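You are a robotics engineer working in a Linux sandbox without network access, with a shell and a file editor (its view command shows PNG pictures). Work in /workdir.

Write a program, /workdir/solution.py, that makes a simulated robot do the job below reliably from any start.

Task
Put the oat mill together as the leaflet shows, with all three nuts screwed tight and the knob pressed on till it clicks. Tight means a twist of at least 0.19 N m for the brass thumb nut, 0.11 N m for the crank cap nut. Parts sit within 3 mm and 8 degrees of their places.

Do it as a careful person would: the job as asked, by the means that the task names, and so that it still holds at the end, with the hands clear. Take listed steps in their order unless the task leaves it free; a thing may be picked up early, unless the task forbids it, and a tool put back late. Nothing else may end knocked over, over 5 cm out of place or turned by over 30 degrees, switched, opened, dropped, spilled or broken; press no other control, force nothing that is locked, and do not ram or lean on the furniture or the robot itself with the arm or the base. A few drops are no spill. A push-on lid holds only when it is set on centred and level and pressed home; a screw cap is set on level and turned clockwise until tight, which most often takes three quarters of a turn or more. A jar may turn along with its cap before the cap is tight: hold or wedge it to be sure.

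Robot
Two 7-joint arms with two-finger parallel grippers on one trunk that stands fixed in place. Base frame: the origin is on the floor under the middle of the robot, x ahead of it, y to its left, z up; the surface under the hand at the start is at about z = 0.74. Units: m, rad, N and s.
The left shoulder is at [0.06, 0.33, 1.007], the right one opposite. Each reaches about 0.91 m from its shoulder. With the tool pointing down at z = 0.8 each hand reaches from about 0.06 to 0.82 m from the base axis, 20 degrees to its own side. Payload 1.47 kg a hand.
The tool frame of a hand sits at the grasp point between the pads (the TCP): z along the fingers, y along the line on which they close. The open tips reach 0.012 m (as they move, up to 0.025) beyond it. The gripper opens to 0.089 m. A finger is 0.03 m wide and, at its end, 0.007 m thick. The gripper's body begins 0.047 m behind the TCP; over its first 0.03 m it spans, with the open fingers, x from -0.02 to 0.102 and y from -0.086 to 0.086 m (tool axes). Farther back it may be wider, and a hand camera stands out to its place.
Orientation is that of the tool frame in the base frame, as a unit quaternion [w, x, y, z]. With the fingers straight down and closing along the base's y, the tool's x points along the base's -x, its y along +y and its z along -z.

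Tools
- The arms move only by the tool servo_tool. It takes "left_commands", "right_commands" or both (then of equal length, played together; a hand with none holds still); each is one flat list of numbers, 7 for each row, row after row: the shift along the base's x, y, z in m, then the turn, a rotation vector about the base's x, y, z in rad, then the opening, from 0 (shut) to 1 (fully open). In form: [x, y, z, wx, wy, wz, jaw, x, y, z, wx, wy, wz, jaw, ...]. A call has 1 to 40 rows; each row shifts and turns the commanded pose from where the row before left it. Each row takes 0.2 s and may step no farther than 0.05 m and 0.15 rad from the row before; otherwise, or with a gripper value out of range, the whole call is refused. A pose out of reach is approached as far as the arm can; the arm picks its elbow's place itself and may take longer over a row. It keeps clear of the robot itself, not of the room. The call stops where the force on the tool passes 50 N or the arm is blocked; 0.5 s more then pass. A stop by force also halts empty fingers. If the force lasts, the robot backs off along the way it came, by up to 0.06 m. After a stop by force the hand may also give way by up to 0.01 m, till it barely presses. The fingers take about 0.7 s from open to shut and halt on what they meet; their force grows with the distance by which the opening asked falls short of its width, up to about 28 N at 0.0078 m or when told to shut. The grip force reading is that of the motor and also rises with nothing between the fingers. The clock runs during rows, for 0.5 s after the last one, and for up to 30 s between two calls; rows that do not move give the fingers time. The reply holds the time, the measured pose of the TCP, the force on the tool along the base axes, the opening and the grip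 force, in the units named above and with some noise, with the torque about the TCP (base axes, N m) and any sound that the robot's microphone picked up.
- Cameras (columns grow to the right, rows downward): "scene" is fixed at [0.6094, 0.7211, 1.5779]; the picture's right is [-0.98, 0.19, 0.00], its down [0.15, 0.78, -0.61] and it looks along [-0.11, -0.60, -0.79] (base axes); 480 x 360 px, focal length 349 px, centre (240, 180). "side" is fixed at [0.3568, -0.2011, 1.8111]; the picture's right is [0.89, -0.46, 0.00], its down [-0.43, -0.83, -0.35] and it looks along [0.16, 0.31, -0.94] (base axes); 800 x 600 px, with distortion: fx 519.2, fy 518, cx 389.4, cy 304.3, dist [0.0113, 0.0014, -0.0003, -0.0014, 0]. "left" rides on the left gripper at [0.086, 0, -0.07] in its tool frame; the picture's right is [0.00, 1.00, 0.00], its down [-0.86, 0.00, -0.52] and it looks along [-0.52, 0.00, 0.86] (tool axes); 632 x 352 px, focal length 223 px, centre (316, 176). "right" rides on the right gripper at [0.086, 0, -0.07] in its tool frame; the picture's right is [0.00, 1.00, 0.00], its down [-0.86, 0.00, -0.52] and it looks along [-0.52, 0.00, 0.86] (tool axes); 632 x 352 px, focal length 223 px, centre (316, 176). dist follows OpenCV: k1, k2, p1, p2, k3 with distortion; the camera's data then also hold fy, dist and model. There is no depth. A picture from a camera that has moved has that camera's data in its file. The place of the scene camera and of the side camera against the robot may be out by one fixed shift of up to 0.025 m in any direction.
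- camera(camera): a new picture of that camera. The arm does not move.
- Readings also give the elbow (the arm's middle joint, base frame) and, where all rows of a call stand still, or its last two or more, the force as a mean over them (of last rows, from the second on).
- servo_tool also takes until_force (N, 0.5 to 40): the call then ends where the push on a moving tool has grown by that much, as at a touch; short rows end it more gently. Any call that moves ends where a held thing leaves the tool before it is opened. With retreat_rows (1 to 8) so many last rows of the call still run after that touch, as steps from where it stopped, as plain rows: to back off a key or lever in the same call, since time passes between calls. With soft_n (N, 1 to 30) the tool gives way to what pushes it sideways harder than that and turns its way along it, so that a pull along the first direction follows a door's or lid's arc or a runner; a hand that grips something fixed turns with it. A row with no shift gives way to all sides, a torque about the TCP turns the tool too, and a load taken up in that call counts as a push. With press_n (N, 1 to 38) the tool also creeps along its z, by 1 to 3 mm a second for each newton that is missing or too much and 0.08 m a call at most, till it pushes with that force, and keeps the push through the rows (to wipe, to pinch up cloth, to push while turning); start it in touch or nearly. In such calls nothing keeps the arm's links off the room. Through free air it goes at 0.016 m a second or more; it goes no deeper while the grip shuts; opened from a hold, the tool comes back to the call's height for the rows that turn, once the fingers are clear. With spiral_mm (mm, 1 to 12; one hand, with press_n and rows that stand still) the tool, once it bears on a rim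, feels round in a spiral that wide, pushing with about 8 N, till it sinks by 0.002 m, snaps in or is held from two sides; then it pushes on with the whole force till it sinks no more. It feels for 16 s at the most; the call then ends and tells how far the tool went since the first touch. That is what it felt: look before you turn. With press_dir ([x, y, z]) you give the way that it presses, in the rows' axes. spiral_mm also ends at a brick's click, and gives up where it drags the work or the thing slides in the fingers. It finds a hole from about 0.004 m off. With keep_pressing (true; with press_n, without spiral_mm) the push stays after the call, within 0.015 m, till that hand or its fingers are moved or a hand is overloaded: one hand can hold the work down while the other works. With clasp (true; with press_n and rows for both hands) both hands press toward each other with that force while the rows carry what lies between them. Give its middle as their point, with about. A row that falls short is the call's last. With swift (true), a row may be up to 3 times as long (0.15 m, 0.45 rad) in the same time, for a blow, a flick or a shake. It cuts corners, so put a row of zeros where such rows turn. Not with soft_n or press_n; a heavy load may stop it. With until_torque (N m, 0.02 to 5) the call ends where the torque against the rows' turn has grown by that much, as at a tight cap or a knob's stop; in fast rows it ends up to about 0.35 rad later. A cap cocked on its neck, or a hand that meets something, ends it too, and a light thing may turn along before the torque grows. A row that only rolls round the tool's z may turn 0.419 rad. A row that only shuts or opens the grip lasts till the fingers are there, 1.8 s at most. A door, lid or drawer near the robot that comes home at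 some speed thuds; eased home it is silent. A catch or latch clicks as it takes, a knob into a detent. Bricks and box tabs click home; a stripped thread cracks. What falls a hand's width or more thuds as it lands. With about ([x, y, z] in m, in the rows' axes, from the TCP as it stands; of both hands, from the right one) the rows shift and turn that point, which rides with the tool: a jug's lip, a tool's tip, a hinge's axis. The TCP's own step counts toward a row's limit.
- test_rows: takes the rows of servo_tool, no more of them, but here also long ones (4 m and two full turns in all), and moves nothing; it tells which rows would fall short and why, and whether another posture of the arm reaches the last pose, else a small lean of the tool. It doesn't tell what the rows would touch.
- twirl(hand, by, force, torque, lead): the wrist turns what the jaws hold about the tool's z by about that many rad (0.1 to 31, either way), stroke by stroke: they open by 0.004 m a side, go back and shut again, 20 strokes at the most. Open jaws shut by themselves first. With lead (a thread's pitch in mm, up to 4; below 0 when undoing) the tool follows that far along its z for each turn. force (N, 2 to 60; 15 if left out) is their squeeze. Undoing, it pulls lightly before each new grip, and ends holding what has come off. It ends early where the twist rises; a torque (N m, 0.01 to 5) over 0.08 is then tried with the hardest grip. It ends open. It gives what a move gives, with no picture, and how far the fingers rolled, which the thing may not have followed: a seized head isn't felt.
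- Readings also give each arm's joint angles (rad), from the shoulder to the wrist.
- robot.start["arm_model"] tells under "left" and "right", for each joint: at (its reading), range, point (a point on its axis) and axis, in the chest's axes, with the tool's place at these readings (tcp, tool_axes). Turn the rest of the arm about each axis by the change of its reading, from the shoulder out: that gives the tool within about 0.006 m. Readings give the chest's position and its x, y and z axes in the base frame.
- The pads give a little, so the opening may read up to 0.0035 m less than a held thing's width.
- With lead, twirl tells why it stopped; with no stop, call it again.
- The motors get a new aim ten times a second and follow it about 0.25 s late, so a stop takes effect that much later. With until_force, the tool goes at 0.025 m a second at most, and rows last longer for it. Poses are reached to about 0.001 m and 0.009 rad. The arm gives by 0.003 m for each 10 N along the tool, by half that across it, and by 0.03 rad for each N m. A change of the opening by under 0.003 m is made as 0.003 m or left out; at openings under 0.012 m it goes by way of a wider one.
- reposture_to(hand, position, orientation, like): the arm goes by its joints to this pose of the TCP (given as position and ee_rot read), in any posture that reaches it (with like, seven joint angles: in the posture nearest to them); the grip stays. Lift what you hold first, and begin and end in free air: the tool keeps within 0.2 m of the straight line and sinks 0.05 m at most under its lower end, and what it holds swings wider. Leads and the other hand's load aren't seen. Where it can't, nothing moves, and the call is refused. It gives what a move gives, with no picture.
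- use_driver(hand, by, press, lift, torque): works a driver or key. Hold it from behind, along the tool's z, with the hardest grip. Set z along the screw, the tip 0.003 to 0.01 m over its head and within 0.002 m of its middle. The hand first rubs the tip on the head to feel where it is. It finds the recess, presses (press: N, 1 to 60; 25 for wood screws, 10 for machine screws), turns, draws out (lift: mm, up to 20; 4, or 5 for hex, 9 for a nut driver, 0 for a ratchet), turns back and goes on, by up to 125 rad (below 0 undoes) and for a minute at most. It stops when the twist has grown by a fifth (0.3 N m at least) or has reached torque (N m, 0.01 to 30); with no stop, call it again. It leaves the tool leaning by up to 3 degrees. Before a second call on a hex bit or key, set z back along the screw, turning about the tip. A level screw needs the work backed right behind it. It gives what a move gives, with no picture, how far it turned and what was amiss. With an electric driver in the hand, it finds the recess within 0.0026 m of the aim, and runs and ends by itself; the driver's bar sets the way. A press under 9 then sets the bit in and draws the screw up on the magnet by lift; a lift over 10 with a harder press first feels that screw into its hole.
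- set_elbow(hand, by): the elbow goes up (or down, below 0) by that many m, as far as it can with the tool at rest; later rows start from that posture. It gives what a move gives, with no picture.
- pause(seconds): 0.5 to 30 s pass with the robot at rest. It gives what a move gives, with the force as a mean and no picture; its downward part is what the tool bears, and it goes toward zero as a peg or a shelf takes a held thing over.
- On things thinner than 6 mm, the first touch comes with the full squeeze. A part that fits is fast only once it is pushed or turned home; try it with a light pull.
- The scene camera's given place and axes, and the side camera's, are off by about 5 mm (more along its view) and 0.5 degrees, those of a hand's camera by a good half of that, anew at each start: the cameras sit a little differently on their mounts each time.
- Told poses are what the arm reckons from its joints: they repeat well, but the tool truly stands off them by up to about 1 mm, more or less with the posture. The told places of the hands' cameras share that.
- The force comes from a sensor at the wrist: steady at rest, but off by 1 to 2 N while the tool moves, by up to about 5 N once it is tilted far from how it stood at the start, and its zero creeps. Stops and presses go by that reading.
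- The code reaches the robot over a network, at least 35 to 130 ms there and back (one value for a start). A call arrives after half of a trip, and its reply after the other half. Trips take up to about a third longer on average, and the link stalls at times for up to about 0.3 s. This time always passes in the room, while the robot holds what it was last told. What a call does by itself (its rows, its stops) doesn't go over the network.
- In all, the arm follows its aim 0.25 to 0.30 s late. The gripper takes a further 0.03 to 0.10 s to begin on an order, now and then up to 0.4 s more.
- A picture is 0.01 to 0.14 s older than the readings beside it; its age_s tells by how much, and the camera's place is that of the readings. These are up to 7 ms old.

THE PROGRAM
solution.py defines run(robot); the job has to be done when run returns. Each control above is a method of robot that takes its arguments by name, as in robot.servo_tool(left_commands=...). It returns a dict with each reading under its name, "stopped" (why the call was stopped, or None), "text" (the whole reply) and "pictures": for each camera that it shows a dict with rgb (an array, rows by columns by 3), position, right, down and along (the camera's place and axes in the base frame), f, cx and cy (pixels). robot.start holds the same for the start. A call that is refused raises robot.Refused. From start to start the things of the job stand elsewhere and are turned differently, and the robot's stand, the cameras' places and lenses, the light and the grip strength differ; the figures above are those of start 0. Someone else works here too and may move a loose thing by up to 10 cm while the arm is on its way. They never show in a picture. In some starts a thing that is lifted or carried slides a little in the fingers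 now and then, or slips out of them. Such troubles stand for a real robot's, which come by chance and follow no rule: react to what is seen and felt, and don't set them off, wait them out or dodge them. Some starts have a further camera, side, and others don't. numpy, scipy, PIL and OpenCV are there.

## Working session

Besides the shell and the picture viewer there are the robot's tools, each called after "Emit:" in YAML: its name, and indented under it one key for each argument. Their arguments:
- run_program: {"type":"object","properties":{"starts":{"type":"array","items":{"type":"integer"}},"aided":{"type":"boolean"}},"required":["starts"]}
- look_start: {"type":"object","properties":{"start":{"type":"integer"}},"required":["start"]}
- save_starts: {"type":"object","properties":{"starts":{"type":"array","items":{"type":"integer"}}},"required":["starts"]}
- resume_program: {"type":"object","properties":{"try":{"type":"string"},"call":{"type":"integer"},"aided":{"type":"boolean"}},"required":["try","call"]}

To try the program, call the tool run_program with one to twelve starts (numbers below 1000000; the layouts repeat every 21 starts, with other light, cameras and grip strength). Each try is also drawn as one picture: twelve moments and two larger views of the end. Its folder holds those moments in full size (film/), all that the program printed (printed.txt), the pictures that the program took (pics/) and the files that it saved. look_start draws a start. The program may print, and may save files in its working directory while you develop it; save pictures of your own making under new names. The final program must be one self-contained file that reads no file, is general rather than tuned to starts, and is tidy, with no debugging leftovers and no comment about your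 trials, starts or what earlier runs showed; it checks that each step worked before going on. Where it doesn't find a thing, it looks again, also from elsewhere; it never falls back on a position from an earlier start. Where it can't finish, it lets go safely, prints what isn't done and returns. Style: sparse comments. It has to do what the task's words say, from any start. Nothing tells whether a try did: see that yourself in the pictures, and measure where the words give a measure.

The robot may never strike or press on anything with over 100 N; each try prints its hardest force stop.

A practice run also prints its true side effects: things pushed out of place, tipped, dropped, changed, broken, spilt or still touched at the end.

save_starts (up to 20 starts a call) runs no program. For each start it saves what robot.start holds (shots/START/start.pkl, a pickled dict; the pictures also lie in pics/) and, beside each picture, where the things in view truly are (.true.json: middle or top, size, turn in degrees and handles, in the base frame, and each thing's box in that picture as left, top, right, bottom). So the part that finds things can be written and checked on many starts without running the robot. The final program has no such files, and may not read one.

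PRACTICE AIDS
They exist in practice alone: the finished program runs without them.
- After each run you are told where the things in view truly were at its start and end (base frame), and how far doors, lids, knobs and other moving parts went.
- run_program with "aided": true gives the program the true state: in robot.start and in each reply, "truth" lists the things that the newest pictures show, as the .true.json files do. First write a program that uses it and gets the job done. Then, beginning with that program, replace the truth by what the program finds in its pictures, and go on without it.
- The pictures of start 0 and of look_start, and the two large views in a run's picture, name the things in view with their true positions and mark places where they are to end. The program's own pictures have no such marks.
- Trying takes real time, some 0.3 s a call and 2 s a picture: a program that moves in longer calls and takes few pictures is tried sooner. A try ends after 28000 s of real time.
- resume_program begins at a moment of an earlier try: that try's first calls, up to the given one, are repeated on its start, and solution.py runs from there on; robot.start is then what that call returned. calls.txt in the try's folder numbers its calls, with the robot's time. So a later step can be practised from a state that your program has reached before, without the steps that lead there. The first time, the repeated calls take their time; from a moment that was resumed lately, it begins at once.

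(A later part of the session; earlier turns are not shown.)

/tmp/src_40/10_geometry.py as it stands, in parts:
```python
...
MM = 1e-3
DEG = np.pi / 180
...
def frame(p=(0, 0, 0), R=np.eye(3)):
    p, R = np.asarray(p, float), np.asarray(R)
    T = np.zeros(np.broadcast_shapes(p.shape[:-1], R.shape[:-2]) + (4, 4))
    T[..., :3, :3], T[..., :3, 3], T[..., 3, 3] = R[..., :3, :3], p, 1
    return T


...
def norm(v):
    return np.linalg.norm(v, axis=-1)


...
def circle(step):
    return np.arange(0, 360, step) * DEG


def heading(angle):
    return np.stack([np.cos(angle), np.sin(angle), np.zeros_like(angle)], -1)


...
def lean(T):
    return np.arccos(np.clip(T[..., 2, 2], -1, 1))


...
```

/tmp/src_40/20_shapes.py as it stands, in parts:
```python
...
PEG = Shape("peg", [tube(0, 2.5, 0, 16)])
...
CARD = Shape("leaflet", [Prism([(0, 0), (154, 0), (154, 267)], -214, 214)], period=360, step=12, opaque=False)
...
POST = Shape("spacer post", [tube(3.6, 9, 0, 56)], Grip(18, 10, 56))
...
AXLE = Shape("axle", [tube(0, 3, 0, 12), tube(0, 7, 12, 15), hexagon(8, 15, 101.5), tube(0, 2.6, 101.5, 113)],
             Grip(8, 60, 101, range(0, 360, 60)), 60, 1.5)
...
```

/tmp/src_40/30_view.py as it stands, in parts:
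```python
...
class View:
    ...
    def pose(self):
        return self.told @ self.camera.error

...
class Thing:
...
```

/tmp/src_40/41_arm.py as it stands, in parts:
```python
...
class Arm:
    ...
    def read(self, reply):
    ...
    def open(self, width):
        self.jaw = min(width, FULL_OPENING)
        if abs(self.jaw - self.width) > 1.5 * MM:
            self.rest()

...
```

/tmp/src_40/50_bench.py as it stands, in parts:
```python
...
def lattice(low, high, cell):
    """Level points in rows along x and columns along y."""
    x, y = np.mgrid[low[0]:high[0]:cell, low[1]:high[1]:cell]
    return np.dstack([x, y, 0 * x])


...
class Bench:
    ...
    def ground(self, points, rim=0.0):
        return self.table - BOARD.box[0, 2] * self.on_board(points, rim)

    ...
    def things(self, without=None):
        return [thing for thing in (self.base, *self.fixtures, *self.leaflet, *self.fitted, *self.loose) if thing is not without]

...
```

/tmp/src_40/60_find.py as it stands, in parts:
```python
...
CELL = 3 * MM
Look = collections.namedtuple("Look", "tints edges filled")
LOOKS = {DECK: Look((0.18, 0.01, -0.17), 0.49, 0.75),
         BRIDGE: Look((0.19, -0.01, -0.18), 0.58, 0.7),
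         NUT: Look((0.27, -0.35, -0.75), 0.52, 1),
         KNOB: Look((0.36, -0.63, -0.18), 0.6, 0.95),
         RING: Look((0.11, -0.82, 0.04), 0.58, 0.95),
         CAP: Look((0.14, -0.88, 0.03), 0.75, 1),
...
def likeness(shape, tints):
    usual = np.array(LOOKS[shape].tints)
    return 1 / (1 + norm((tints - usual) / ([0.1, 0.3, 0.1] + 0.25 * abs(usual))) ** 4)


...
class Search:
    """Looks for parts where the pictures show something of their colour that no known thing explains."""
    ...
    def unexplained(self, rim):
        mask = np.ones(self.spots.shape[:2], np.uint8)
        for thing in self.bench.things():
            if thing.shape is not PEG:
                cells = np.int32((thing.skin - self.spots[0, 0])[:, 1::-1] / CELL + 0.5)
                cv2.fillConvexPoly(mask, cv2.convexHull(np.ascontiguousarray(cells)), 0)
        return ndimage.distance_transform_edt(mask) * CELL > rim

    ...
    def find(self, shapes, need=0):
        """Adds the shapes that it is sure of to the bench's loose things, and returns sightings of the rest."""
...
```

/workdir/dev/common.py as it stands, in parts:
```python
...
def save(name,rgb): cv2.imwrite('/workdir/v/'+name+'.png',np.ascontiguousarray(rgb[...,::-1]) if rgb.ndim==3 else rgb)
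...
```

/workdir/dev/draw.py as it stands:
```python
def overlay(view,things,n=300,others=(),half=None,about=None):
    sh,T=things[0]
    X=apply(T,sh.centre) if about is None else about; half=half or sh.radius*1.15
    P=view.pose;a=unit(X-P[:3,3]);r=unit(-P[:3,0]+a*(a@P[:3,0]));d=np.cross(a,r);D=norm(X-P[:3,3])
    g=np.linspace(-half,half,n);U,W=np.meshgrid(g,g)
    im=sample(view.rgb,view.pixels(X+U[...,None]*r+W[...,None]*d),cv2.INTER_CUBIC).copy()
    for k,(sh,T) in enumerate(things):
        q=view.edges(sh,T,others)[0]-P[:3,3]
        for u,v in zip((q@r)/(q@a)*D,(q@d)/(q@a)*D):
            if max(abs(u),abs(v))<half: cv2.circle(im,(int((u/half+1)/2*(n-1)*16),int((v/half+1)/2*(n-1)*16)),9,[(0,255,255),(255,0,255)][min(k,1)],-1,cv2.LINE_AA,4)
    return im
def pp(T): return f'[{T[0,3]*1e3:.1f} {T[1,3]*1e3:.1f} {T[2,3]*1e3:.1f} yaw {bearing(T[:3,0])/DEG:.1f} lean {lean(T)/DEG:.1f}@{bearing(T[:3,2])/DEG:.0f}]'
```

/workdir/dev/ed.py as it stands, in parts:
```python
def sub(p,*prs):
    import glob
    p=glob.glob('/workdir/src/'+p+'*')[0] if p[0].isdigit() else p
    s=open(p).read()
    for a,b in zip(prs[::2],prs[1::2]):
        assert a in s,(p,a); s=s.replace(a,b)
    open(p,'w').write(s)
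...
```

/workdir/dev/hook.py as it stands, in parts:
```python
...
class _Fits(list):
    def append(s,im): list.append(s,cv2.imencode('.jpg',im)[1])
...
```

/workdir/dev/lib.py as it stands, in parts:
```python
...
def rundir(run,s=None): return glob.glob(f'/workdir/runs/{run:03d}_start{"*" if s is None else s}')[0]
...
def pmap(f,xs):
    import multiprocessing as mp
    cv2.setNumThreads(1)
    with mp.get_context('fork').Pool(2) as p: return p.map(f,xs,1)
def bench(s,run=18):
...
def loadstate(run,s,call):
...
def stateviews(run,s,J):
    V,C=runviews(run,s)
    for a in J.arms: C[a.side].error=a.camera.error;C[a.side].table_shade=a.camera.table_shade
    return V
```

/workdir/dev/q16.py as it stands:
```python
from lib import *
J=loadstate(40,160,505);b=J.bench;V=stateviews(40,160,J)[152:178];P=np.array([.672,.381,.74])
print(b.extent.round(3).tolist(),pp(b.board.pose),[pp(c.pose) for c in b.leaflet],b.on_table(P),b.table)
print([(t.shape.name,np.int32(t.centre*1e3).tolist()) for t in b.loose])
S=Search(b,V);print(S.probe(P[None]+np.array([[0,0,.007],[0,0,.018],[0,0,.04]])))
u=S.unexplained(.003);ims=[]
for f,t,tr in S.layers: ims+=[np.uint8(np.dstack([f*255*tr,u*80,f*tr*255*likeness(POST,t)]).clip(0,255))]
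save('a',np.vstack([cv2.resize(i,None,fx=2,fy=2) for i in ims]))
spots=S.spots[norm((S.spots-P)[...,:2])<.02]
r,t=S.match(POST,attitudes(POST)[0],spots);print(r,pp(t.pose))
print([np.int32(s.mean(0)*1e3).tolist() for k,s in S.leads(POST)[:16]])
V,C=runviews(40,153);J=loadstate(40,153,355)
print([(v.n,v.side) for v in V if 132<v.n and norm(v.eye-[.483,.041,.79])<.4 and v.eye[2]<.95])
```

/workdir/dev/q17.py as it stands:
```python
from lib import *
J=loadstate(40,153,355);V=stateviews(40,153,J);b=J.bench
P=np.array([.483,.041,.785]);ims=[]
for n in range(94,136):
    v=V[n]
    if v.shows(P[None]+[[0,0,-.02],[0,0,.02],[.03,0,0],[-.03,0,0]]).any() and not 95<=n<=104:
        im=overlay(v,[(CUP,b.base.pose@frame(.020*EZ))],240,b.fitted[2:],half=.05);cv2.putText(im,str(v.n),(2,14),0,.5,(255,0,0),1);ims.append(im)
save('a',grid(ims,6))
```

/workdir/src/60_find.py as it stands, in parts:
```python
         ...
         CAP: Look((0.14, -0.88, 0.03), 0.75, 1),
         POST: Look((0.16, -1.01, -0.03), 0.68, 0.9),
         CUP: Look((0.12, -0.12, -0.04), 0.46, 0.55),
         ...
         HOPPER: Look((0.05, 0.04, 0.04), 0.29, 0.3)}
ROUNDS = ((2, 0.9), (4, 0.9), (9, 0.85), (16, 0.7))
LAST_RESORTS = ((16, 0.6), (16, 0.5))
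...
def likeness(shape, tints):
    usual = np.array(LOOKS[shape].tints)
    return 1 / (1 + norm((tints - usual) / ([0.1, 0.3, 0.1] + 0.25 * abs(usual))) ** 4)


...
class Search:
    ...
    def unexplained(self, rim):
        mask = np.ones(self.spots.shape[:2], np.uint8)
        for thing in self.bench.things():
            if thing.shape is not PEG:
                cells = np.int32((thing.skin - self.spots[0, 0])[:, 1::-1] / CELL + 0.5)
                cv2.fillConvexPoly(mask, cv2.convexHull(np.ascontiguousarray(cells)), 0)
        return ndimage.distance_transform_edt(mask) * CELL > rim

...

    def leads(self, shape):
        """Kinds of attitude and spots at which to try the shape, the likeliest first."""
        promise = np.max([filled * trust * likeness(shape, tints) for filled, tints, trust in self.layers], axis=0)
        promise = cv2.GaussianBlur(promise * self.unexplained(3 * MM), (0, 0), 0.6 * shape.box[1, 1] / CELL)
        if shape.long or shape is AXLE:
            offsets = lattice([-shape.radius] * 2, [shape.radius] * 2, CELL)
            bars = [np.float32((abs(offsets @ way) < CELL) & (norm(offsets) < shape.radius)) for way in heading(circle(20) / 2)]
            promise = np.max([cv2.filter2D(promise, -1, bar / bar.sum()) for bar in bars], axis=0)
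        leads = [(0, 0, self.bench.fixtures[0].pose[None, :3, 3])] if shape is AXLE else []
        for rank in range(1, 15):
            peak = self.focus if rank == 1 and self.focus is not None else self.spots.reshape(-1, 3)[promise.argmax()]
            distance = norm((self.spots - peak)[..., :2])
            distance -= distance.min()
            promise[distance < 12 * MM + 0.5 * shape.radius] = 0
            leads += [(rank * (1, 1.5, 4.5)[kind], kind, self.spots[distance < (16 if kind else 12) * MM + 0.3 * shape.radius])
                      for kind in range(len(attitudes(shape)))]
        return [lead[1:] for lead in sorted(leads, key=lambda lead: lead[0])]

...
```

```bash
cd /workdir; cat dev/lib.py; cat dev/ed.py; cat dev/hook.py; cat dev/d1.py; nproc
```

```text
from common import *
import time
exec(compile(''.join(open(f).read() for f in sorted(glob.glob('/workdir/src/*.py'))),'solution','exec'))
exec(open('/workdir/dev/draw.py').read())
NAMES={'flour cup':CUP,'flour sieve':SIEVE,'spacer post':POST,'burr deck':DECK,'mill axle':AXLE,'cone burr':CONE,'ring burr':RING,'mill hopper':HOPPER,'mill bridge':BRIDGE,'mill crank':CRANK,'brass thumb nut':NUT,'crank cap nut':CAP,'knob':KNOB}
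def mkviews(V):
    C={h:Camera() for h in('left','right')}
    for v in V: C[v['side']].mounts.append(inv(v['tool'])@told_pose(v))
    out=[]
    for v in V:
        w=View(v,C[v['side']],v['width']);w.tag=v['tag'];w.side=v['side'];out.append(w)
    return out,C
def rundir(run,s=None): return glob.glob(f'/workdir/runs/{run:03d}_start{"*" if s is None else s}')[0]
SHAPES={sh.name:sh for sh in [*NAMES.values(),BASE]}
def runviews(run,s=None,cal=None):
    f=open(rundir(run,s)+'/views.pkl','rb');V=[]
    while f.peek(1): V.append(pickle.load(f))
    if isinstance(V[0],list): V=V[0]
    for v in V:
        if v['rgb'].ndim<3: v['rgb']=cv2.imdecode(v['rgb'],1)
    W,C=mkviews(V)
    for v,w in zip(V,W):
        if v.get('held'): w.load=[Thing(SHAPES[v['held'][0]],v['tool']@v['held'][1])]
        if 'error' in v: C[v['side']].error=v['error']
    for i,w in enumerate(W): w.n=i
    for h,x in (cal or {}).items(): x=np.array(x);C[h].error=frame(x[:3]*MM,rot(x[3:]*DEG))
    return W,C
def vplane(v,O,U,W,ur,vr,s=6,step=5):
    Pp=v.pose;return plane(dict(v.picture,position=Pp[:3,3],right=Pp[:3,0],down=Pp[:3,1],along=Pp[:3,2]),O,U,W,ur,vr,s,step)
def survey(s,run=18):
    CAL=pickle.load(open(f'/workdir/dev/cal{run}.pkl','rb'));V,C=runviews(run,s,{h:CAL[s,h] for h in('left','right')})
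    return V[:15]+V[19:36]+V[40:],CAL[s]
def pmap(f,xs):
    import multiprocessing as mp
    cv2.setNumThreads(1)
    with mp.get_context('fork').Pool(2) as p: return p.map(f,xs,1)
def bench(s,run=18):
    f=f'/workdir/dev/cache_b{run}_{s}.pkl';A={sh.name:sh for sh in globals().values() if isinstance(sh,Shape)}
    class Pk(pickle.Pickler):
        def persistent_id(s,o): return o.name if isinstance(o,Shape) else None
    class Un(pickle.Unpickler):
        def persistent_load(s,n): return A[n]
    if not os.path.exists(f):
        V,cloud=survey(s,run)
        with open(f,'wb') as o: Pk(o).dump(Bench(V,cloud,spot_base(start(s)['pictures'].values())))
    return Un(open(f,'rb')).load()
def loadstate(run,s,call):
    A={sh.name:sh for sh in [*globals().values(),*THREADS.values()] if isinstance(sh,Shape)};A.update(Thing=Thing,Bench=Bench,Camera=Camera)
    class Un(pickle.Unpickler):
        def persistent_load(s,n): return A[n]
    class Rob: pass
    b,done,arms,model=Un(open(f'{rundir(run,s)}/state{call}.pkl','rb')).load()
    r=Rob();r.start=start(s%21);J=Job(r);J.bench,J.done=b,done;b.__dict__.setdefault("tried_grasps",[]);b.__dict__.setdefault("strangers",np.zeros((0,3)))
    for a,x in zip(J.arms,arms):
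        a.camera,a.aim,a.jaw,a.held,a.lost=x;a.pose=a.aim;a.width=a.jaw
        if a.held: a.grip=a.held.shape.grip;a.width=a.grip.width
    return J
def stateviews(run,s,J):
    V,C=runviews(run,s)
    for a in J.arms: C[a.side].error=a.camera.error;C[a.side].table_shade=a.camera.table_shade
    return V
def sub(p,*prs):
    import glob
    p=glob.glob('/workdir/src/'+p+'*')[0] if p[0].isdigit() else p
    s=open(p).read()
    for a,b in zip(prs[::2],prs[1::2]):
        assert a in s,(p,a); s=s.replace(a,b)
    open(p,'w').write(s)
def cut(p,a,b,new):
    import glob
    p=glob.glob('/workdir/src/'+p+'*')[0];s=open(p).read();i=s.index(a);j=s.index(b,i) if b else len(s);open(p,'w').write(s[:i]+new+s[j:])


import pickle,time,traceback,sys
np.set_printoptions(suppress=True,precision=2,linewidth=170)
LOG=open('log.txt','w');VIEWS=[];CALLS=[0]
def log(*a): LOG.write(" ".join(map(str,a))+"\n");LOG.flush()
class Spy:
    def __init__(s,r): s.r=r;s.start=r.start;s.Refused=r.Refused
    def __getattr__(s,n):
        def f(**k):
            CALLS[0]+=1
            r=getattr(s.r,n)(**k)
            if n=='camera': return r
            h=k.get('hand') or ('left' if 'left_commands' in k else 'right')
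            rows=np.reshape(k.get(h+'_commands',[]),(-1,7))
            o={a:b for a,b in k.items() if a not in('hand','position','orientation','like',h+'_commands')}
            ex={a:b for a,b in r.items() if not a.startswith(('left_','right_','chest')) and a not in('text','t','pictures','truth','stops so far') and 'joints allow' not in a and not a.startswith('stopped in') and b is not None}
            if 'stopped' in ex: ex['stopped']=ex['stopped'].replace('; the commanded pose is now the measured one','').replace('the force on the tool changed by as much as was asked','touch')
            more=[l for l in r['text'].split('\n') if l.strip() and l.split(':')[0] not in r]
            log(f"  #{CALLS[0]} {r['t']:.0f}s {h[0]} {n[:5]}",*([len(rows),(rows[:,:3].sum(0)*1e3).round(1)] if len(rows) else []),o or '','->',(np.array(r[h+'_position'])*1e3).round(1),'F',np.round(r.get(h+'_mean force',r[h+'_contact_force']),1),'w%.1f'%(r[h+'_width']*1e3),*(['M',np.round(r[h+'_torque'],2)] if 'until_force' in k else []),ex or '',more or '')
            return r
        return f
def spy(cls,name,after=None,before=None):
    g=isinstance(cls,dict);f=cls[name] if g else getattr(cls,name)
    def w(*a,**k):
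        if before: before(*a,**k)
        r=f(*a,**k)
        if after: after(r,*a,**k)
        return r
    if g: cls[name]=w
    else: setattr(cls,name,w)
def _look(v,a):
    v.n=len(VIEWS);v.call=CALLS[0];VIEWS.append(0);_put(dict(v.picture,rgb=cv2.imencode('.png',v.rgb)[1],side=a.side,tag='',width=a.width,tool=a.pose,call=CALLS[0],held=a.held and (a.held.shape.name,a.held.pose)))
spy(Arm,'look',_look)
class _Fits(list):
    def append(s,im): list.append(s,cv2.imencode('.jpg',im)[1])
FITS=_Fits()
def _ref(T,sh,T0,views,*a,**k):
    who=sys._getframe(2).f_code.co_name
    if who in QUIET or not views: return
    if isinstance(sh,Tracing): sh.name='trace';sh.radius=.03
    d=inv(T0)@T
    log(f'  fit{len(FITS)} {who} {sh.name} v{[v.n for v in views]}',pp(T),'moved',((apply(T,sh.centre)-apply(T0,sh.centre))*1e3).round(1),(rotvec(T@inv(T0))/DEG).round(1),'ag %.2f'%agreement(sh,T,views[-1:],k.get('others',())))
    im=overlay(views[-1],[(sh,T)],240,k.get('others',()));cv2.putText(im,f'{len(FITS)} {who}',(2,12),0,.45,(255,0,0),1);FITS.append(im)
QUIET=set();REF=refine
spy(globals(),'refine',_ref)
def dump():
    pickle.dump(list(FITS),open('fits.pkl','wb'))
def _put(v):
    with open('views.pkl','ab') as o: pickle.dump(v,o)
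import ctypes,fcntl
_trim=lambda *a,**k: ctypes.CDLL('libc.so.6').malloc_trim(0)
def _free(r,S,*a):
    S.odd=S.tints=None
    for v in S.views:
        for k in('smooth','grain','soft_grain'): v.__dict__.pop(k,None)
    _trim();LOCK and LOCK.pop().close()
LOCK=[]
def _lock(*a,**k):
    while not LOCK:
        for i in range(3):
            try: f=open(f'/tmp/mill{i}.lock','a')
            except OSError: return
            try: fcntl.flock(f,fcntl.LOCK_EX|fcntl.LOCK_NB);LOCK.append(f);return
            except OSError: f.close()
        import select;select.select([],[],[],1)
spy(Bench,'__init__',before=lambda *a:(_trim(),_lock()));spy(Search,'__init__',before=_lock);spy(Search,'find',_free);spy(Hands,'travel',_trim)

QUIET|={'match','find_base','find_board','is_gone'}
print=lambda *a: log('PRINT',*a)
T0=time.process_time()
def _plan(r,*a):
    p,th,pose,site=r;log(f'PLAN {th.shape.name} {pp(pose)} cost {p.cost:.1f}',p.arm and p.arm.side,p.arm and f'pitch {180-lean(p.grasp)/DEG:.0f} w {p.grip.width*1e3:.0f}+{p.spread*1e3:.0f}','VIA '+pp(site.pose) if site else '',f'cpu {time.process_time()-T0:.0f}')
spy(globals(),'plan_fetch',_plan)
def _state(J):
    st=LEAFLET[J.done]
    log('STEP',J.done,st.shape.name,'call',CALLS[0]);save_state(J)
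def save_state(J):
    class Pk(pickle.Pickler):
        def persistent_id(s,o): return o.name if isinstance(o,Shape) else o.__name__ if any(o is c for c in(Thing,Bench,Camera)) else None
    with open(f'state{CALLS[0]}.pkl','wb') as o: Pk(o).dump((J.bench,J.done,[(a.camera,a.aim,a.jaw,a.held,a.lost) for a in J.arms],J.robot.start['arm_model']))
spy(Job,'fit_next',before=_state)
def _gone(r,J,th,views):
    others=J.bench.around(th,.15);sh=th.shape
    vs=[v for v in views if norm(v.eye-th.centre)<.45 and len(v.edges(sh,th.pose,others)[0])>.5*len(sh.edges(apply(inv(th.pose),v.eye))[0])]
    if vs:
        T=REF(sh,th.pose,vs,leeway((1,1,.3),.5),(2,1.5,1),others);log('  GONE' if r else '  here',sh.name,sys._getframe(2).f_code.co_name,[v.n for v in vs],'%.2f %.1f'%(clearness(sh,T,vs,others),norm((T-th.pose)[:3,3])*1e3),f'fit{len(FITS)}' if r else '')
        if r: FITS.append(overlay(vs[-1],[(sh,T)],240,others,half=sh.radius*1.5))
spy(Hands,'is_gone',_gone)
def _found(r,S,shapes,*a): log(f'SEARCH v{S.views[0].n}:{S.views[-1].n+1}',S.focus,[s.name for s in shapes] if len(shapes)<6 else '',*[f'{t.shape.name[:4]} {x:.2f}{np.int32(t.centre*1e3)}' for x,t in r[:3]])
def _acc(S,t):
    if S.focus is not None: log('FOUND',t.shape.name,'%.2f'%S.sightings(t.shape,.4)[0].rating,pp(t.pose))
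spy(Search,'accept',before=_acc)
spy(Job,'find_on_mill',lambda r,J,*a: r and log('ON MILL',len(J.bench.fitted)>J.done))
spy(Search,'find',_found)
spy(Job,'sink',lambda r,J,a,s,h,e,*x: log(f'  sunk {a.held.shape.name} {J.height(a.load):.1f} for {h} off {((a.load.pose-s)[:2,3]*1e3).round(1)}'))
def _cl(r,J,a,v):
    QUIET.discard('fit_load');ag=agreement(a.tracing,a.held.pose,[v.from_tool()])
    log(f'  SLID {a.held.shape.name} {r*1e3:.0f}' if r else '  load',pp(a.held.pose),f'v{v.n} ag {ag:.2f}/{a.tracing.at_best:.2f}')
spy(Hands,'check_load',_cl,lambda *a: QUIET.add('fit_load'))
_off=lambda T,g: np.r_[(T-g.seen)[:2,3]*1e3,rotvec(T@inv(g.seen))[2]/DEG].round(1)
spy(Groping,'note_catch',lambda r,g,T: setattr(g,'last',T))
spy(Groping,'next_try',lambda r,g,z: log('  PROBING z%.1f'%(z*1e3-751),_off(g.last,g),'push','[]','next',_off(r,g)))
_run=run
def run(robot):
    try: _run(Spy(robot))
    except Exception: log(traceback.format_exc())
    log('END cpu',time.process_time()-T0,'calls',CALLS[0]);dump()
spy(globals(),'plan_shift',lambda r,*a: sys._getframe(2).f_code.co_name=='make_way' and r.site and (log('PRINT make way'),_plan(r)))
2
```

```bash
cd /workdir/dev; head -10 q16.py > q17.py; time python q17.py </dev/null; cat /workdir/src/20_shapes.py | grep -n "CARD" </dev/null; grep -n "class Thing" -A28 /workdir/src/*.py </dev/null | cut -d- -f3-
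```

```text
[[-0.565, -0.205], [0.635, 0.56]] [436.6 40.0 749.0 yaw -89.9 lean 0.0@-74] ['[663.7 31.9 740.0 yaw 3.5 lean 90.0@-86]'] True 0.7400179617887452
[('bridge', [302, 40, 755]), ('thumb nut', [493, -191, 757]), ('thumb nut', [305, -245, 757]), ('cap nut', [442, -265, 758]), ('crank', [530, -348, 752]), ('knob', [605, -2, 759])]
(array([1.05, 1.05, 1.05], dtype=float32), array([[ 0.0258, -1.54  ,  0.0283],
       [ 0.03  , -1.4491,  0.0382],
       [ 0.0433, -1.3078,  0.0589]], dtype=float32), array([0.8571, 0.8462, 0.8182], dtype=float32))
0.9195446102301715 [670.2 380.5 741.2 yaw 150.0 lean 0.4@-172]
/workdir/src/30_view.py:146:class Thing:
    def __init__(self, shape, pose):
        self.shape, self.pose = shape, pose

    @property
    def centre(self):
        return apply(self.pose, self.shape.centre)

    @property
    def skin(self):
        return apply(self.pose, self.shape.skin)


class Tracing:
    """A shape's edges just as one picture shows them, to tell later whether it has shifted."""

    def __init__(self, shape, T, view):
        points, at, normals, gain = view.edges(shape, T)
        offsets, clear = view.offsets(at, normals, 1.5) if len(at) else np.zeros((2, 0))
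        points = points + gain * (offsets / dot(gain, gain))[:, None]
        self.centre = shape.centre
        self.points = apply(inv(T), points[clear > 0.2])
        self.tangents = unit(np.cross(gain, points - view.eye))[clear > 0.2] @ T[:3, :3]
        self.at_best = agreement(self, T, [view])

    def edges(self, eye):
        return self.points, self.tangents


real	0m9.276s
user	0m8.824s
sys	0m0.369s
```

View /workdir/v/a.png

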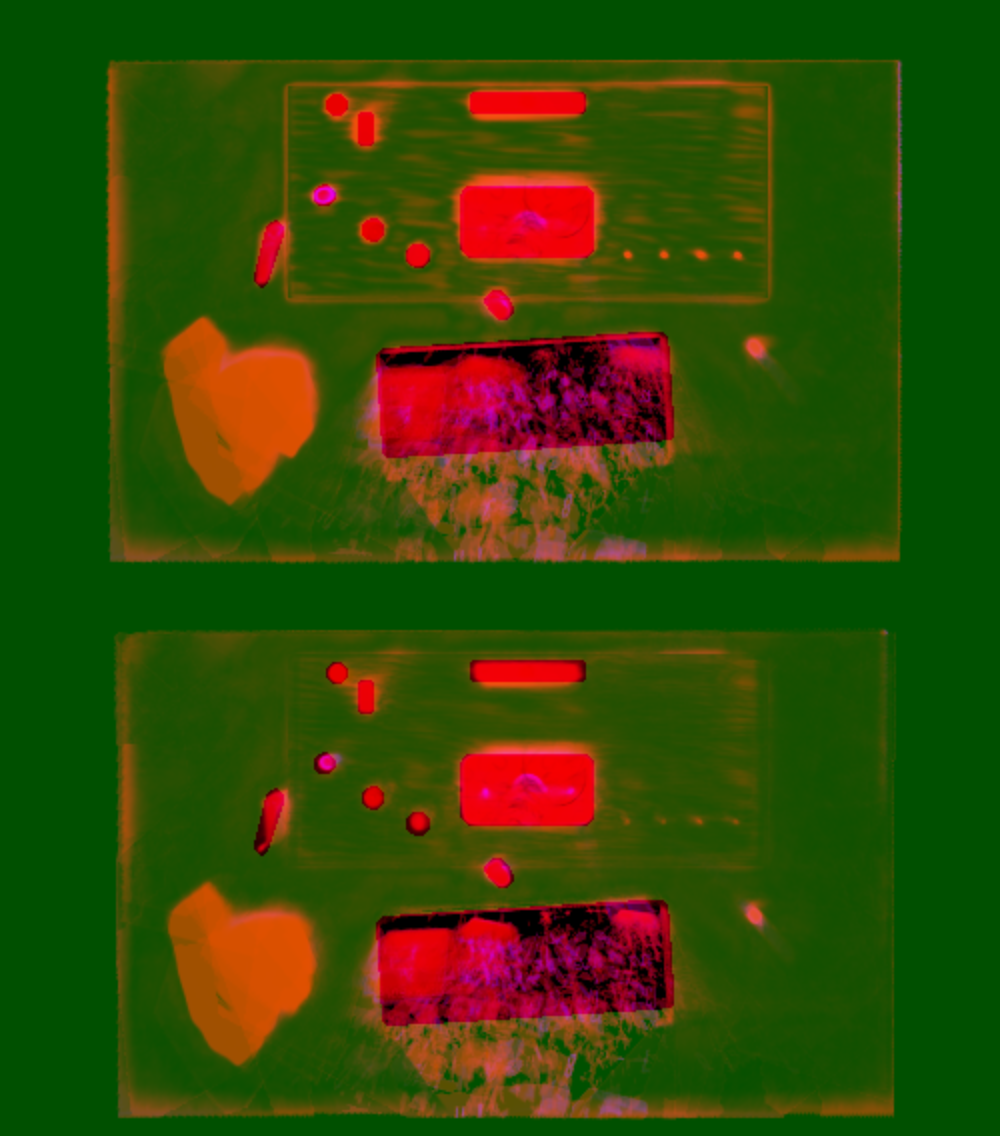

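```bash
cd /workdir; grep -n "^CARD" -A3 src/20_shapes.py </dev/null; for d in runs/040_*; do echo $d $(ls $d | grep state | sed 's/state//;s/.pkl//' | sort -n | head -2) $(grep -m1 SEARCH $d/log.txt </dev/null | cut -c1-40); done; sed -n 1,60p src/20_shapes.py
```

```text
181:CARD = Shape("leaflet", [Prism([(0, 0), (154, 0), (154, 267)], -214, 214)], period=360, step=12, opaque=False)
182-
183-BASE = Shape("base", [rounded(-95, 95, 50, 12, 0, 19), tube(28.5, 32, 19, 22), *RODS], period=180, step=3)
184-THREADS = {x: Shape(f"thread at {x}", [tube(0, 2.8, 155, 168, x=rod) for rod in (-ROD_X, ROD_X) if x in (rod, 0)], period=180, step=0.6)
runs/040_start148 97 125 SEARCH v0:26 None knob 1.06[ 579 -400
runs/040_start150 119 146 SEARCH v0:26 None knob 0.94[723 -85 761
runs/040_start151 120 148 SEARCH v0:26 None cone 1.32[ 576 -280
runs/040_start152 119 151 SEARCH v0:26 None knob 0.93[ 826 -111
runs/040_start153 179 210 SEARCH v0:26 None knob 1.05[574 62 762
runs/040_start154 115 142 SEARCH v0:26 None cran 1.02[425 74 755
runs/040_start155 110 141 SEARCH v0:26 None flou 1.03[544 406 755
runs/040_start157 105 134 SEARCH v0:26 None knob 1.08[721 -89 761
runs/040_start160 135 162 SEARCH v0:26 None knob 0.99[605 -3 758
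runs/040_start163 132 159 SEARCH v0:26 None spac 0.89[723 119 760
runs/040_start165 158 190 SEARCH v0:26 None knob 1.08[779 -16 762
runs/040_start167 119 149 SEARCH v0:26 None knob 1.12[ 653 -252


# Shapes; their measures are given in millimetres

class Outline:
    """A closed polygon, listed counter-clockwise."""

    def __init__(self, corners):
        self.corners = np.array(corners, float)
        self.sides = np.roll(self.corners, -1, 0) - self.corners
        self.sharp = dot(unit(self.sides), unit(np.roll(self.sides, 1, 0))) < np.cos(32 * DEG)
        self.origin = self.corners.min(0) - 1
        self.scale = min(10, 1000 / abs(self.corners).max())
        cells = np.int32(np.round((self.corners - self.origin) * self.scale))
        self.raster = cv2.fillPoly(np.zeros(cells.max(0) + 10, np.uint8), [cells[:, ::-1].copy()], 1) > 0

    def holds(self, a, b):
        return self.raster[tuple(np.clip(np.int32((v - o) * self.scale + 0.5), 0, n - 1)
                                 for v, o, n in zip((a, b), self.origin, self.raster.shape))]

    def walk(self, step):
        lengths = norm(self.sides)
        at = spread(0, lengths.sum(), step)
        side = np.searchsorted(np.cumsum(lengths), at)
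        share = 1 - (np.cumsum(lengths)[side] - at) / lengths[side]
        return self.corners[side] + share[:, None] * self.sides[side], unit(self.sides[side])


def spread(low, high, step):
    count = max(1, round((high - low) / step))
    return low + (np.arange(count) + 0.5) * (high - low) / count


class Lathe:
    """A solid of revolution about a vertical axis through (x, 0)."""

    def __init__(self, profile, x=0.0, cut=False):
        self.profile, self.x, self.cut = Outline(profile), x, cut
        self.high = self.profile.corners[:, 1].max()

    def holds(self, x, y, z):
        return self.profile.holds(np.hypot(x - self.x, y), z)

    def creases(self, step):
        for r, z in self.profile.corners[self.profile.sharp & (self.profile.corners[:, 0] > 0)]:
            angle = spread(0, 2 * np.pi, min(step / r, 0.6))
            yield np.c_[r * heading(angle) + [self.x, 0, z], heading(angle + np.pi / 2)]

    def flanks(self, step):
        at, along = self.profile.walk(step)
        outward = (along[:, 1] > 0.2) & (not self.cut)
        return np.c_[np.full(len(at), self.x) * MM, at * MM, along][outward]


class Prism:
    def __init__(self, outline, low, high, cut=False):
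        self.outline, self.low, self.high, self.cut = Outline(outline), low, high, cut

    def holds(self, x, y, z):
        return self.outline.holds(x, y) & (z >= self.low - 0.01) & (z <= self.high + 0.01)
```

```bash
cd /workdir/dev; cat > q18.py <<'E'
from lib import *
import re
def first(s): return min(int(re.findall(r'state(\d+)',f)[0]) for f in glob.glob(rundir(40,s)+'/state*.pkl'))
def prom(S,shape,mode):
    un=S.unexplained(3*MM)
    if mode==0: p=np.max([f*t*likeness(shape,c) for f,c,t in S.layers],axis=0)
    else:
        f,c,t=S.layers[0]
        size=int((2*shape.radius+0.05)/CELL)
        crowd=ndimage.uniform_filter(f*un+(1-t)*0,size)
        own=np.pi*shape.box[1,1]*shape.radius/(size*CELL)**2
        lone=np.clip(1-(crowd-own-0.1)/0.3,0,1)
        if mode==1: p=np.max([f*t*np.maximum(likeness(shape,c),0.4*lone) for f,c,t in S.layers],axis=0)
        if mode==2: p=np.max([f*t*(likeness(shape,c)+0.2)*(0.2+lone) for f,c,t in S.layers],axis=0)
        if mode==3: p=np.max([f*t*(likeness(shape,c)+0.3*lone)*(0.5+0.5*lone) for f,c,t in S.layers],axis=0)
        if mode==4: p=np.max([f*f*t*(likeness(shape,c)+0.4*lone)*(0.4+0.6*lone) for f,c,t in S.layers],axis=0)
    p=cv2.GaussianBlur(np.float32(p*un),(0,0),0.6*shape.box[1,1]/CELL)
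    if shape.long or shape is AXLE:
        offsets = lattice([-shape.radius] * 2, [shape.radius] * 2, CELL)
        bars = [np.float32((abs(offsets @ way) < CELL) & (norm(offsets) < shape.radius)) for way in heading(circle(20) / 2)]
        p = np.max([cv2.filter2D(p, -1, bar / bar.sum()) for bar in bars], axis=0)
    return p
def rank(S,th,mode):
    p=prom(S,th.shape,mode);r=th.shape.radius
    for k in range(1,30):
        peak=S.spots.reshape(-1,3)[p.argmax()]
        if norm((peak-th.centre)[:2])<13*MM+.3*r: return k
        p[norm((S.spots-peak)[...,:2])<12*MM+.5*r]=0
    return 30
M=range(5)
def one(s):
    J=loadstate(40,s,first(s));b=J.bench;V=stateviews(40,s,J)[:26]
    if s==160: b.loose.append(Thing(POST,frame((.6702,.3805,.74))))
    S=Search(b,V);L=list(b.loose);out=[]
    for th in L:
        if th.shape is AXLE and lean(th.pose)<1: continue
        b.loose=[t for t in L if t is not th];a=[rank(S,th,m) for m in M]
        order=list(LOOKS).index
        b.loose=[t for t in L if t is not th and order(t.shape)<=order(th.shape) and lean(t.pose)<.3];c=[rank(S,th,m) for m in M]
        out.append((s,th.shape.name,a,c))
    return out
R=sum(pmap(one,[148,150,151,152,153,154,155,157,160,163,165,167]),[])
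for r in R:
    if max(r[2]+r[3])>3: print(r)
for k in (2,3):
    A=np.array([r[k] for r in R]);print(np.log(A).mean(0).round(3),(A>2).sum(0),(A>4).sum(0),(A>9).sum(0))
E
time python q18.py </dev/null
```

```text
(148, 'burr deck', [1, 1, 1, 1, 1], [1, 1, 6, 2, 2])
(148, 'spacer post', [1, 1, 10, 1, 3], [1, 1, 9, 1, 3])
(148, 'flour cup', [1, 1, 15, 1, 4], [1, 1, 16, 1, 7])
(148, 'flour sieve', [1, 1, 4, 1, 1], [1, 1, 5, 1, 1])
(148, 'crank', [1, 1, 19, 3, 4], [1, 1, 21, 3, 4])
(148, 'cone burr', [1, 1, 11, 1, 1], [1, 1, 11, 1, 1])
(150, 'burr deck', [1, 1, 1, 1, 1], [1, 1, 4, 4, 4])
(150, 'ring burr', [1, 1, 1, 1, 1], [1, 1, 6, 2, 3])
(150, 'spacer post', [1, 1, 2, 1, 2], [2, 2, 7, 2, 2])
(150, 'spacer post', [1, 1, 2, 1, 1], [2, 2, 4, 2, 2])
(150, 'flour cup', [1, 1, 3, 1, 1], [1, 1, 30, 2, 2])
(150, 'flour sieve', [1, 1, 11, 1, 1], [1, 1, 13, 1, 1])
(150, 'crank', [1, 1, 4, 1, 1], [1, 1, 4, 1, 1])
(150, 'spacer post', [3, 3, 4, 4, 4], [6, 6, 3, 4, 2])
(151, 'spacer post', [1, 1, 5, 1, 1], [1, 1, 11, 2, 3])
(151, 'flour cup', [1, 1, 22, 1, 1], [1, 1, 30, 3, 3])
(151, 'flour sieve', [1, 1, 1, 1, 1], [1, 1, 4, 1, 1])
(151, 'hopper', [1, 1, 1, 1, 16], [2, 2, 2, 2, 21])
(152, 'spacer post', [1, 1, 7, 1, 2], [1, 1, 7, 2, 3])
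(152, 'flour cup', [1, 1, 30, 1, 2], [1, 1, 30, 3, 4])
(152, 'flour sieve', [1, 1, 7, 1, 1], [1, 1, 12, 3, 4])
(153, 'spacer post', [1, 1, 1, 1, 1], [1, 1, 6, 2, 2])
(153, 'flour cup', [1, 1, 30, 8, 7], [1, 1, 30, 6, 5])
(153, 'crank', [1, 1, 30, 3, 10], [1, 1, 30, 3, 10])
(153, 'flour sieve', [1, 1, 10, 1, 1], [1, 1, 10, 1, 2])
(153, 'ring burr', [1, 1, 4, 1, 1], [2, 2, 10, 6, 6])
(154, 'flour cup', [1, 1, 9, 2, 2], [1, 1, 13, 2, 4])
(154, 'burr deck', [1, 1, 1, 1, 1], [2, 2, 7, 4, 4])
(154, 'hopper', [1, 1, 1, 1, 9], [2, 2, 1, 2, 13])
(154, 'spacer post', [6, 6, 1, 1, 1], [7, 7, 1, 1, 1])
(155, 'crank', [1, 1, 30, 9, 16], [1, 1, 30, 14, 17])
(155, 'knob', [1, 1, 6, 1, 2], [1, 1, 8, 1, 2])
(157, 'ring burr', [1, 1, 22, 1, 1], [1, 1, 30, 3, 4])
(157, 'flour cup', [1, 1, 30, 3, 4], [1, 1, 30, 5, 5])
(157, 'flour sieve', [1, 1, 17, 1, 1], [1, 1, 23, 3, 3])
(157, 'cone burr', [1, 1, 10, 1, 9], [1, 1, 7, 1, 7])
(157, 'knob', [1, 1, 5, 1, 1], [1, 1, 5, 1, 1])
(160, 'ring burr', [1, 1, 1, 1, 1], [1, 1, 4, 2, 2])
(160, 'burr deck', [1, 1, 1, 1, 1], [4, 4, 1, 1, 1])
(160, 'flour sieve', [1, 1, 8, 1, 1], [1, 1, 10, 3, 3])
(160, 'spacer post', [24, 21, 4, 4, 2], [27, 23, 4, 4, 2])
(163, 'flour cup', [1, 1, 4, 1, 1], [1, 1, 4, 1, 1])
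(163, 'flour sieve', [1, 1, 4, 1, 1], [1, 1, 6, 1, 1])
(163, 'crank', [1, 1, 30, 15, 19], [1, 1, 30, 16, 19])
(163, 'burr deck', [1, 1, 1, 1, 1], [2, 3, 6, 3, 4])
(163, 'cap nut', [1, 1, 6, 1, 1], [4, 4, 9, 3, 3])
(163, 'spacer post', [1, 1, 25, 3, 7], [3, 3, 22, 6, 10])
(163, 'spacer post', [1, 1, 12, 2, 6], [3, 3, 13, 4, 9])
(163, 'spacer post', [1, 1, 1, 1, 1], [6, 6, 2, 2, 2])
(165, 'spacer post', [1, 1, 17, 1, 5], [1, 1, 15, 1, 5])
(165, 'spacer post', [1, 1, 14, 1, 5], [1, 1, 13, 1, 5])
(165, 'flour sieve', [1, 1, 26, 10, 7], [1, 1, 30, 12, 9])
(165, 'crank', [1, 1, 13, 2, 6], [1, 1, 18, 3, 9])
(165, 'knob', [30, 30, 30, 30, 30], [30, 30, 30, 30, 30])
(167, 'cap nut', [1, 1, 2, 1, 1], [1, 1, 5, 1, 1])
(167, 'flour cup', [1, 1, 13, 1, 2], [1, 1, 19, 2, 4])
(167, 'cone burr', [1, 1, 30, 9, 6], [1, 1, 30, 9, 6])
(167, 'burr deck', [1, 1, 1, 1, 1], [3, 3, 5, 3, 2])
(167, 'hopper', [2, 2, 2, 2, 4], [2, 2, 2, 2, 7])
(167, 'thumb nut', [30, 30, 30, 30, 30], [30, 30, 30, 30, 30])
[0.088 0.087 0.619 0.163 0.289] [ 6  6 44 13 24] [ 4  4 34  7 16] [ 3  3 26  4  6]
[0.212 0.213 0.816 0.343 0.482] [14 15 60 28 39] [ 6  6 46 10 20] [ 3  3 30  5  8]
real	1m21.924s
user	2m34.367s
sys	0m1.774s
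```

```bash
cd /workdir/dev; grep -h "PRINT\|FOUND\|SEARCH" ../runs/040_start167/log.txt </dev/null | head -8 | cut -c1-200
python - <<'E'
s=open('q18.py').read()
a=s.index('def prom');b=s.index('def rank')
s=s[:a]+'''
def like2(shape,c):
    usual=np.array(LOOKS[shape].tints)
    if shape is POST: usual=np.array([.12,-1.01,-.01])
    c=np.maximum(c,[-9,-1.1,-9])
    return 1 / (1 + norm((c - usual) / ([0.1, 0.3, 0.1] + 0.25 * abs(usual))) ** 4)
def unex(S,rim):
    mask = np.ones(S.spots.shape[:2], np.uint8)
    for thing in S.bench.things():
        if thing.shape is not PEG:
            sk=thing.skin
            if thing.shape is CARD: sk=np.r_[sk,sk+.4*thing.pose[:3,0]]
            cells = np.int32((sk - S.spots[0, 0])[:, 1::-1] / CELL + 0.5)
            cv2.fillConvexPoly(mask, cv2.convexHull(np.ascontiguousarray(cells)), 0)
    return ndimage.distance_transform_edt(mask) * CELL > rim
def prom(S,shape,mode):
    un=S.unexplained(3*MM) if mode==0 else unex(S,3*MM)
    lk=likeness if mode<2 else like2
    if mode<3: p=np.max([f*t*lk(shape,c) for f,c,t in S.layers],axis=0)
    else:
        f,c,t=S.layers[0]
        size=int((2*shape.radius+0.05)/CELL)
        crowd=ndimage.uniform_filter(f*un,size)
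        own=np.pi*shape.box[1,1]*shape.radius/(size*CELL)**2
        lone=np.clip(1-(crowd-own-0.1)/0.3,0,1)
        if mode==3: p=np.max([f*t*np.maximum(lk(shape,c),0.4*lone) for f,c,t in S.layers],axis=0)
        if mode==4: p=np.max([f*f*t*lone for f,c,t in S.layers],axis=0)
    p=cv2.GaussianBlur(np.float32(p*un),(0,0),0.6*shape.box[1,1]/CELL)
    if shape.long or shape is AXLE:
        offsets = lattice([-shape.radius] * 2, [shape.radius] * 2, CELL)
        bars = [np.float32((abs(offsets @ way) < CELL) & (norm(offsets) < shape.radius)) for way in heading(circle(20) / 2)]
        p = np.max([cv2.filter2D(p, -1, bar / bar.sum()) for bar in bars], axis=0)
    return p
'''+s[b:]
s=s.replace("if max(r[2]+r[3])>3","if max(r[2][:4]+r[3][:4])>2")
open('q19.py','w').write(s)
E
time python q19.py </dev/null
```

```text
SEARCH v0:26 None  knob 1.12[ 653 -252  762] knob 1.07[ 653 -252  762] knob 1.07[ 653 -252  762]
FOUND knob 1.25 [645.2 -267.0 761.1 yaw 54.7 lean 84.9@59]
SEARCH v26:32 [ 0.65 -0.25  0.74] ['knob']
PRINT make way
PRINT Trying again: the flour sieve slipped out of the fingers.
FOUND flour sieve 0.96 [520.9 356.0 765.8 yaw -0.2 lean 172.2@-144]
SEARCH v51:57 [0.55 0.36 0.74] ['flour sieve']
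FOUND flour sieve 1.11 [590.2 182.6 771.8 yaw -51.2 lean 166.7@147]
(148, 'spacer post', [3, 1, 1, 1, 4], [3, 1, 1, 1, 3])
(150, 'cap nut', [1, 1, 1, 1, 30], [3, 3, 4, 4, 30])
(150, 'spacer post', [3, 2, 1, 1, 18], [6, 5, 2, 2, 16])
(152, 'burr deck', [1, 1, 1, 1, 1], [3, 3, 3, 3, 30])
(154, 'spacer post', [6, 3, 1, 1, 2], [7, 4, 1, 1, 2])
(160, 'burr deck', [1, 1, 1, 1, 1], [4, 4, 4, 4, 30])
(160, 'spacer post', [24, 12, 1, 1, 2], [27, 15, 1, 1, 2])
(163, 'burr deck', [1, 1, 1, 1, 1], [2, 2, 2, 3, 30])
(163, 'cap nut', [1, 1, 1, 1, 30], [4, 4, 4, 4, 30])
(163, 'spacer post', [1, 1, 1, 1, 30], [3, 3, 4, 4, 30])
(163, 'spacer post', [1, 1, 1, 1, 30], [3, 3, 6, 6, 30])
(163, 'spacer post', [1, 1, 1, 1, 7], [6, 6, 4, 4, 8])
(165, 'knob', [30, 30, 30, 30, 30], [30, 30, 30, 30, 30])
(167, 'burr deck', [1, 1, 1, 1, 1], [3, 3, 3, 3, 30])
(167, 'thumb nut', [30, 30, 30, 30, 30], [30, 30, 30, 30, 30])
[0.088 0.073 0.05  0.05  2.612] [  6   4   2   2 164] [  4   3   2   2 157] [  3   3   2   2 137]
[0.212 0.199 0.177 0.179 2.836] [ 14  13  10  11 178] [  6   5   3   3 170] [  3   3   2   2 152]
real	1m36.673s
user	3m3.930s
sys	0m1.878s
```

```bash
cd /workdir/dev; python - <<'E'
s=open('q19.py').read()
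s=s[:s.index('M=range')]+'''
ims=[]
for s in (163,150,152,165):
    J=loadstate(40,s,first(s));b=J.bench;V=stateviews(40,s,J)[:26]
    S=Search(b,V);b.loose=[t for t in b.loose if t.shape is not POST]
    f,c,t=S.layers[0]
    ims.append(np.uint8(np.dstack([prom(S,POST,4)*400,f*t*120,prom(S,POST,2)*255]).clip(0,255)))
save('a',np.vstack([np.hstack(ims[:2]),np.hstack(ims[2:])]))
'''
open('q20.py','w').write(s)
E
python q20.py </dev/null
```

```text
(no output)
```

View /workdir/v/a.png

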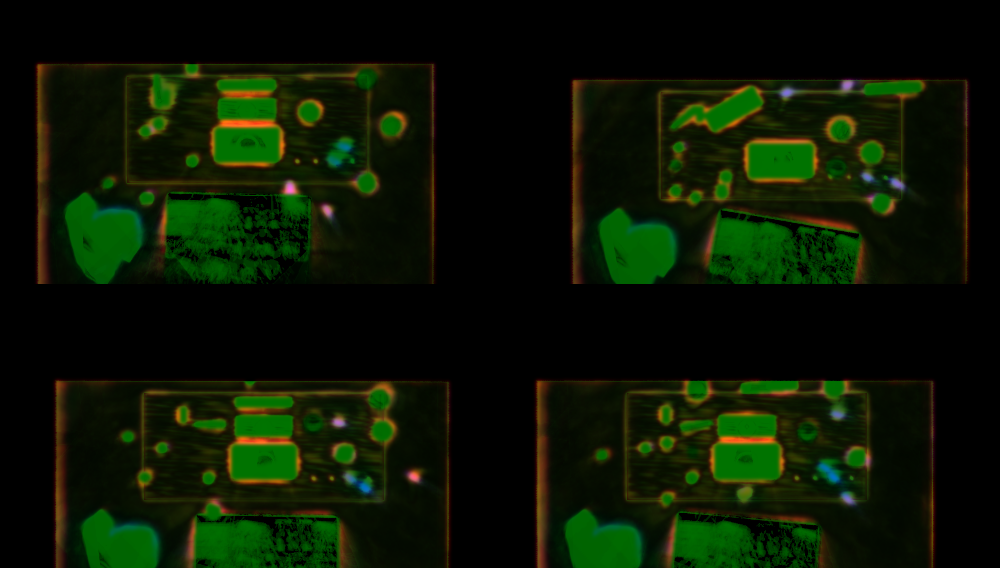

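```bash
cd /workdir/dev; cat > e46.py <<'E'
from ed import *
sub('60','POST: Look((0.16, -1.01, -0.03)','POST: Look((0.12, -1.01, -0.01)',
'''    usual = np.array(LOOKS[shape].tints)
    return 1 / (1 + norm((tints - usual) /''','''    usual = np.array(LOOKS[shape].tints)
    return 1 / (1 + norm((np.maximum(tints, BLACK) - usual) /''',
'ROUNDS = ((2, 0.9)','BLACK = (-np.inf, -1.1, -np.inf)\nROUNDS = ((2, 0.9)',
'''        mask = np.ones(self.spots.shape[:2], np.uint8)
        for thing in self.bench.things():
            if thing.shape is not PEG:
                cells = np.int32((thing.skin - self.spots[0, 0])''','''        """The spots that are neither within the rim of a known thing nor behind the leaflet."""
        mask = np.ones(self.spots.shape[:2], np.uint8)
        for thing in self.bench.things():
            if thing.shape is not PEG:
                points = np.r_[thing.skin, thing.skin + 0.4 * thing.pose[:3, 0]] if thing.shape is CARD else thing.skin
                cells = np.int32((points - self.spots[0, 0])''',
'''    def leads(self, shape):
        """Kinds of attitude and spots at which to try the shape, the likeliest first."""
        promise = np.max([filled * trust * likeness(shape, tints) for filled, tints, trust in self.layers], axis=0)
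        promise = cv2.GaussianBlur(promise * self.unexplained(3 * MM), (0, 0), 0.6 * shape.box[1, 1] / CELL)
''','''    def promise(self, shape):
        """How much each spot looks like the shape: by its colour, or by standing out alone on bare ground."""
        unexplained, side = self.unexplained(3 * MM), 2 * shape.radius + 0.05
        crowd = ndimage.uniform_filter(self.layers[0][0] * unexplained, int(side / CELL))
        crowd -= np.pi * shape.box[1, 1] * shape.radius / side ** 2
        alone = np.clip(0.4 - crowd, 0, 0.3) * self.unexplained(12 * MM)
        promise = np.max([filled * trust * np.maximum(likeness(shape, tints), filled * alone) for filled, tints, trust in self.layers], axis=0)
        promise = cv2.GaussianBlur(promise * unexplained, (0, 0), 0.6 * shape.box[1, 1] / CELL)
''',
'''for bar in bars], axis=0)
        leads = ''','''for bar in bars], axis=0)
        return promise

    def leads(self, shape):
        """Kinds of attitude and spots at which to try the shape, the likeliest first."""
        promise = self.promise(shape)
        leads = ''')
E
PYTHONPATH=. python e46.py
cat > q21.py <<'E'
from lib import *
import re
def first(s): return min(int(re.findall(r'state(\d+)',f)[0]) for f in glob.glob(rundir(40,s)+'/state*.pkl'))
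def one(s):
    J=loadstate(40,s,first(s));b=J.bench;V=stateviews(40,s,J)[:26]
    if s==160: b.loose.append(Thing(POST,frame((.6702,.3805,.74))))
    L=list(b.loose);b.loose=[];t=time.process_time()
    S=Search(b,V);rest=S.find(J.parts);out=[]
    for th in L:
        near=lambda o: o.shape is th.shape and norm(o.centre-th.centre)<.012
        if not any(map(near,b.loose)):
            r=[x for x,o in rest if near(o)];out.append((th.shape.name,round(max(r),2) if r else 'MISSING',int(lean(th.pose)/DEG)))
    wrong=[(o.shape.name,np.int32(o.centre*1e3).tolist()) for o in b.loose if not any(o.shape is th.shape and norm(o.centre-th.centre)<.012 for th in L)]
    print(s,len(b.loose),out,'WRONG',wrong,'%.0fs'%(time.process_time()-t),flush=True)
pmap(one,[160,148,150,151,152,153,154,155,157,163,165,167])
E
timeout 560 python q21.py </dev/null
```

```text
148 16 [('knob', np.float64(1.06), 83)] WRONG [] 47s
160 15 [('flour sieve', np.float64(1.0), 21), ('knob', np.float64(0.99), 65)] WRONG [] 77s
150 15 [('bridge', np.float64(0.95), 31), ('knob', np.float64(0.94), 85)] WRONG [] 94s
151 15 [('cone burr', np.float64(1.3), 31), ('knob', np.float64(1.06), 84)] WRONG [] 96s
152 16 [('knob', np.float64(0.93), 84)] WRONG [('spacer post', [728, 489, 768])] 67s
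153 13 [('flour sieve', np.float64(0.98), 21), ('thumb nut', np.float64(0.85), 89), ('spacer post', np.float64(0.74), 80)] WRONG [] 98s
155 15 [('knob', np.float64(1.17), 84), ('flour sieve', np.float64(1.03), 20)] WRONG [] 82s
154 15 [('crank', np.float64(1.02), 90), ('knob', np.float64(1.03), 84)] WRONG [] 187s
157 16 [('knob', np.float64(1.08), 85)] WRONG [] 59s
165 16 [('knob', 'MISSING', 84)] WRONG [] 54s
163 14 [('ring burr', np.float64(1.05), 19), ('knob', np.float64(1.08), 85), ('spacer post', np.float64(0.89), 61)] WRONG [] 107s
167 16 [('knob', np.float64(1.12), 84), ('thumb nut', 'MISSING', 0)] WRONG [('thumb nut', [773, -48, 756])] 70s
```

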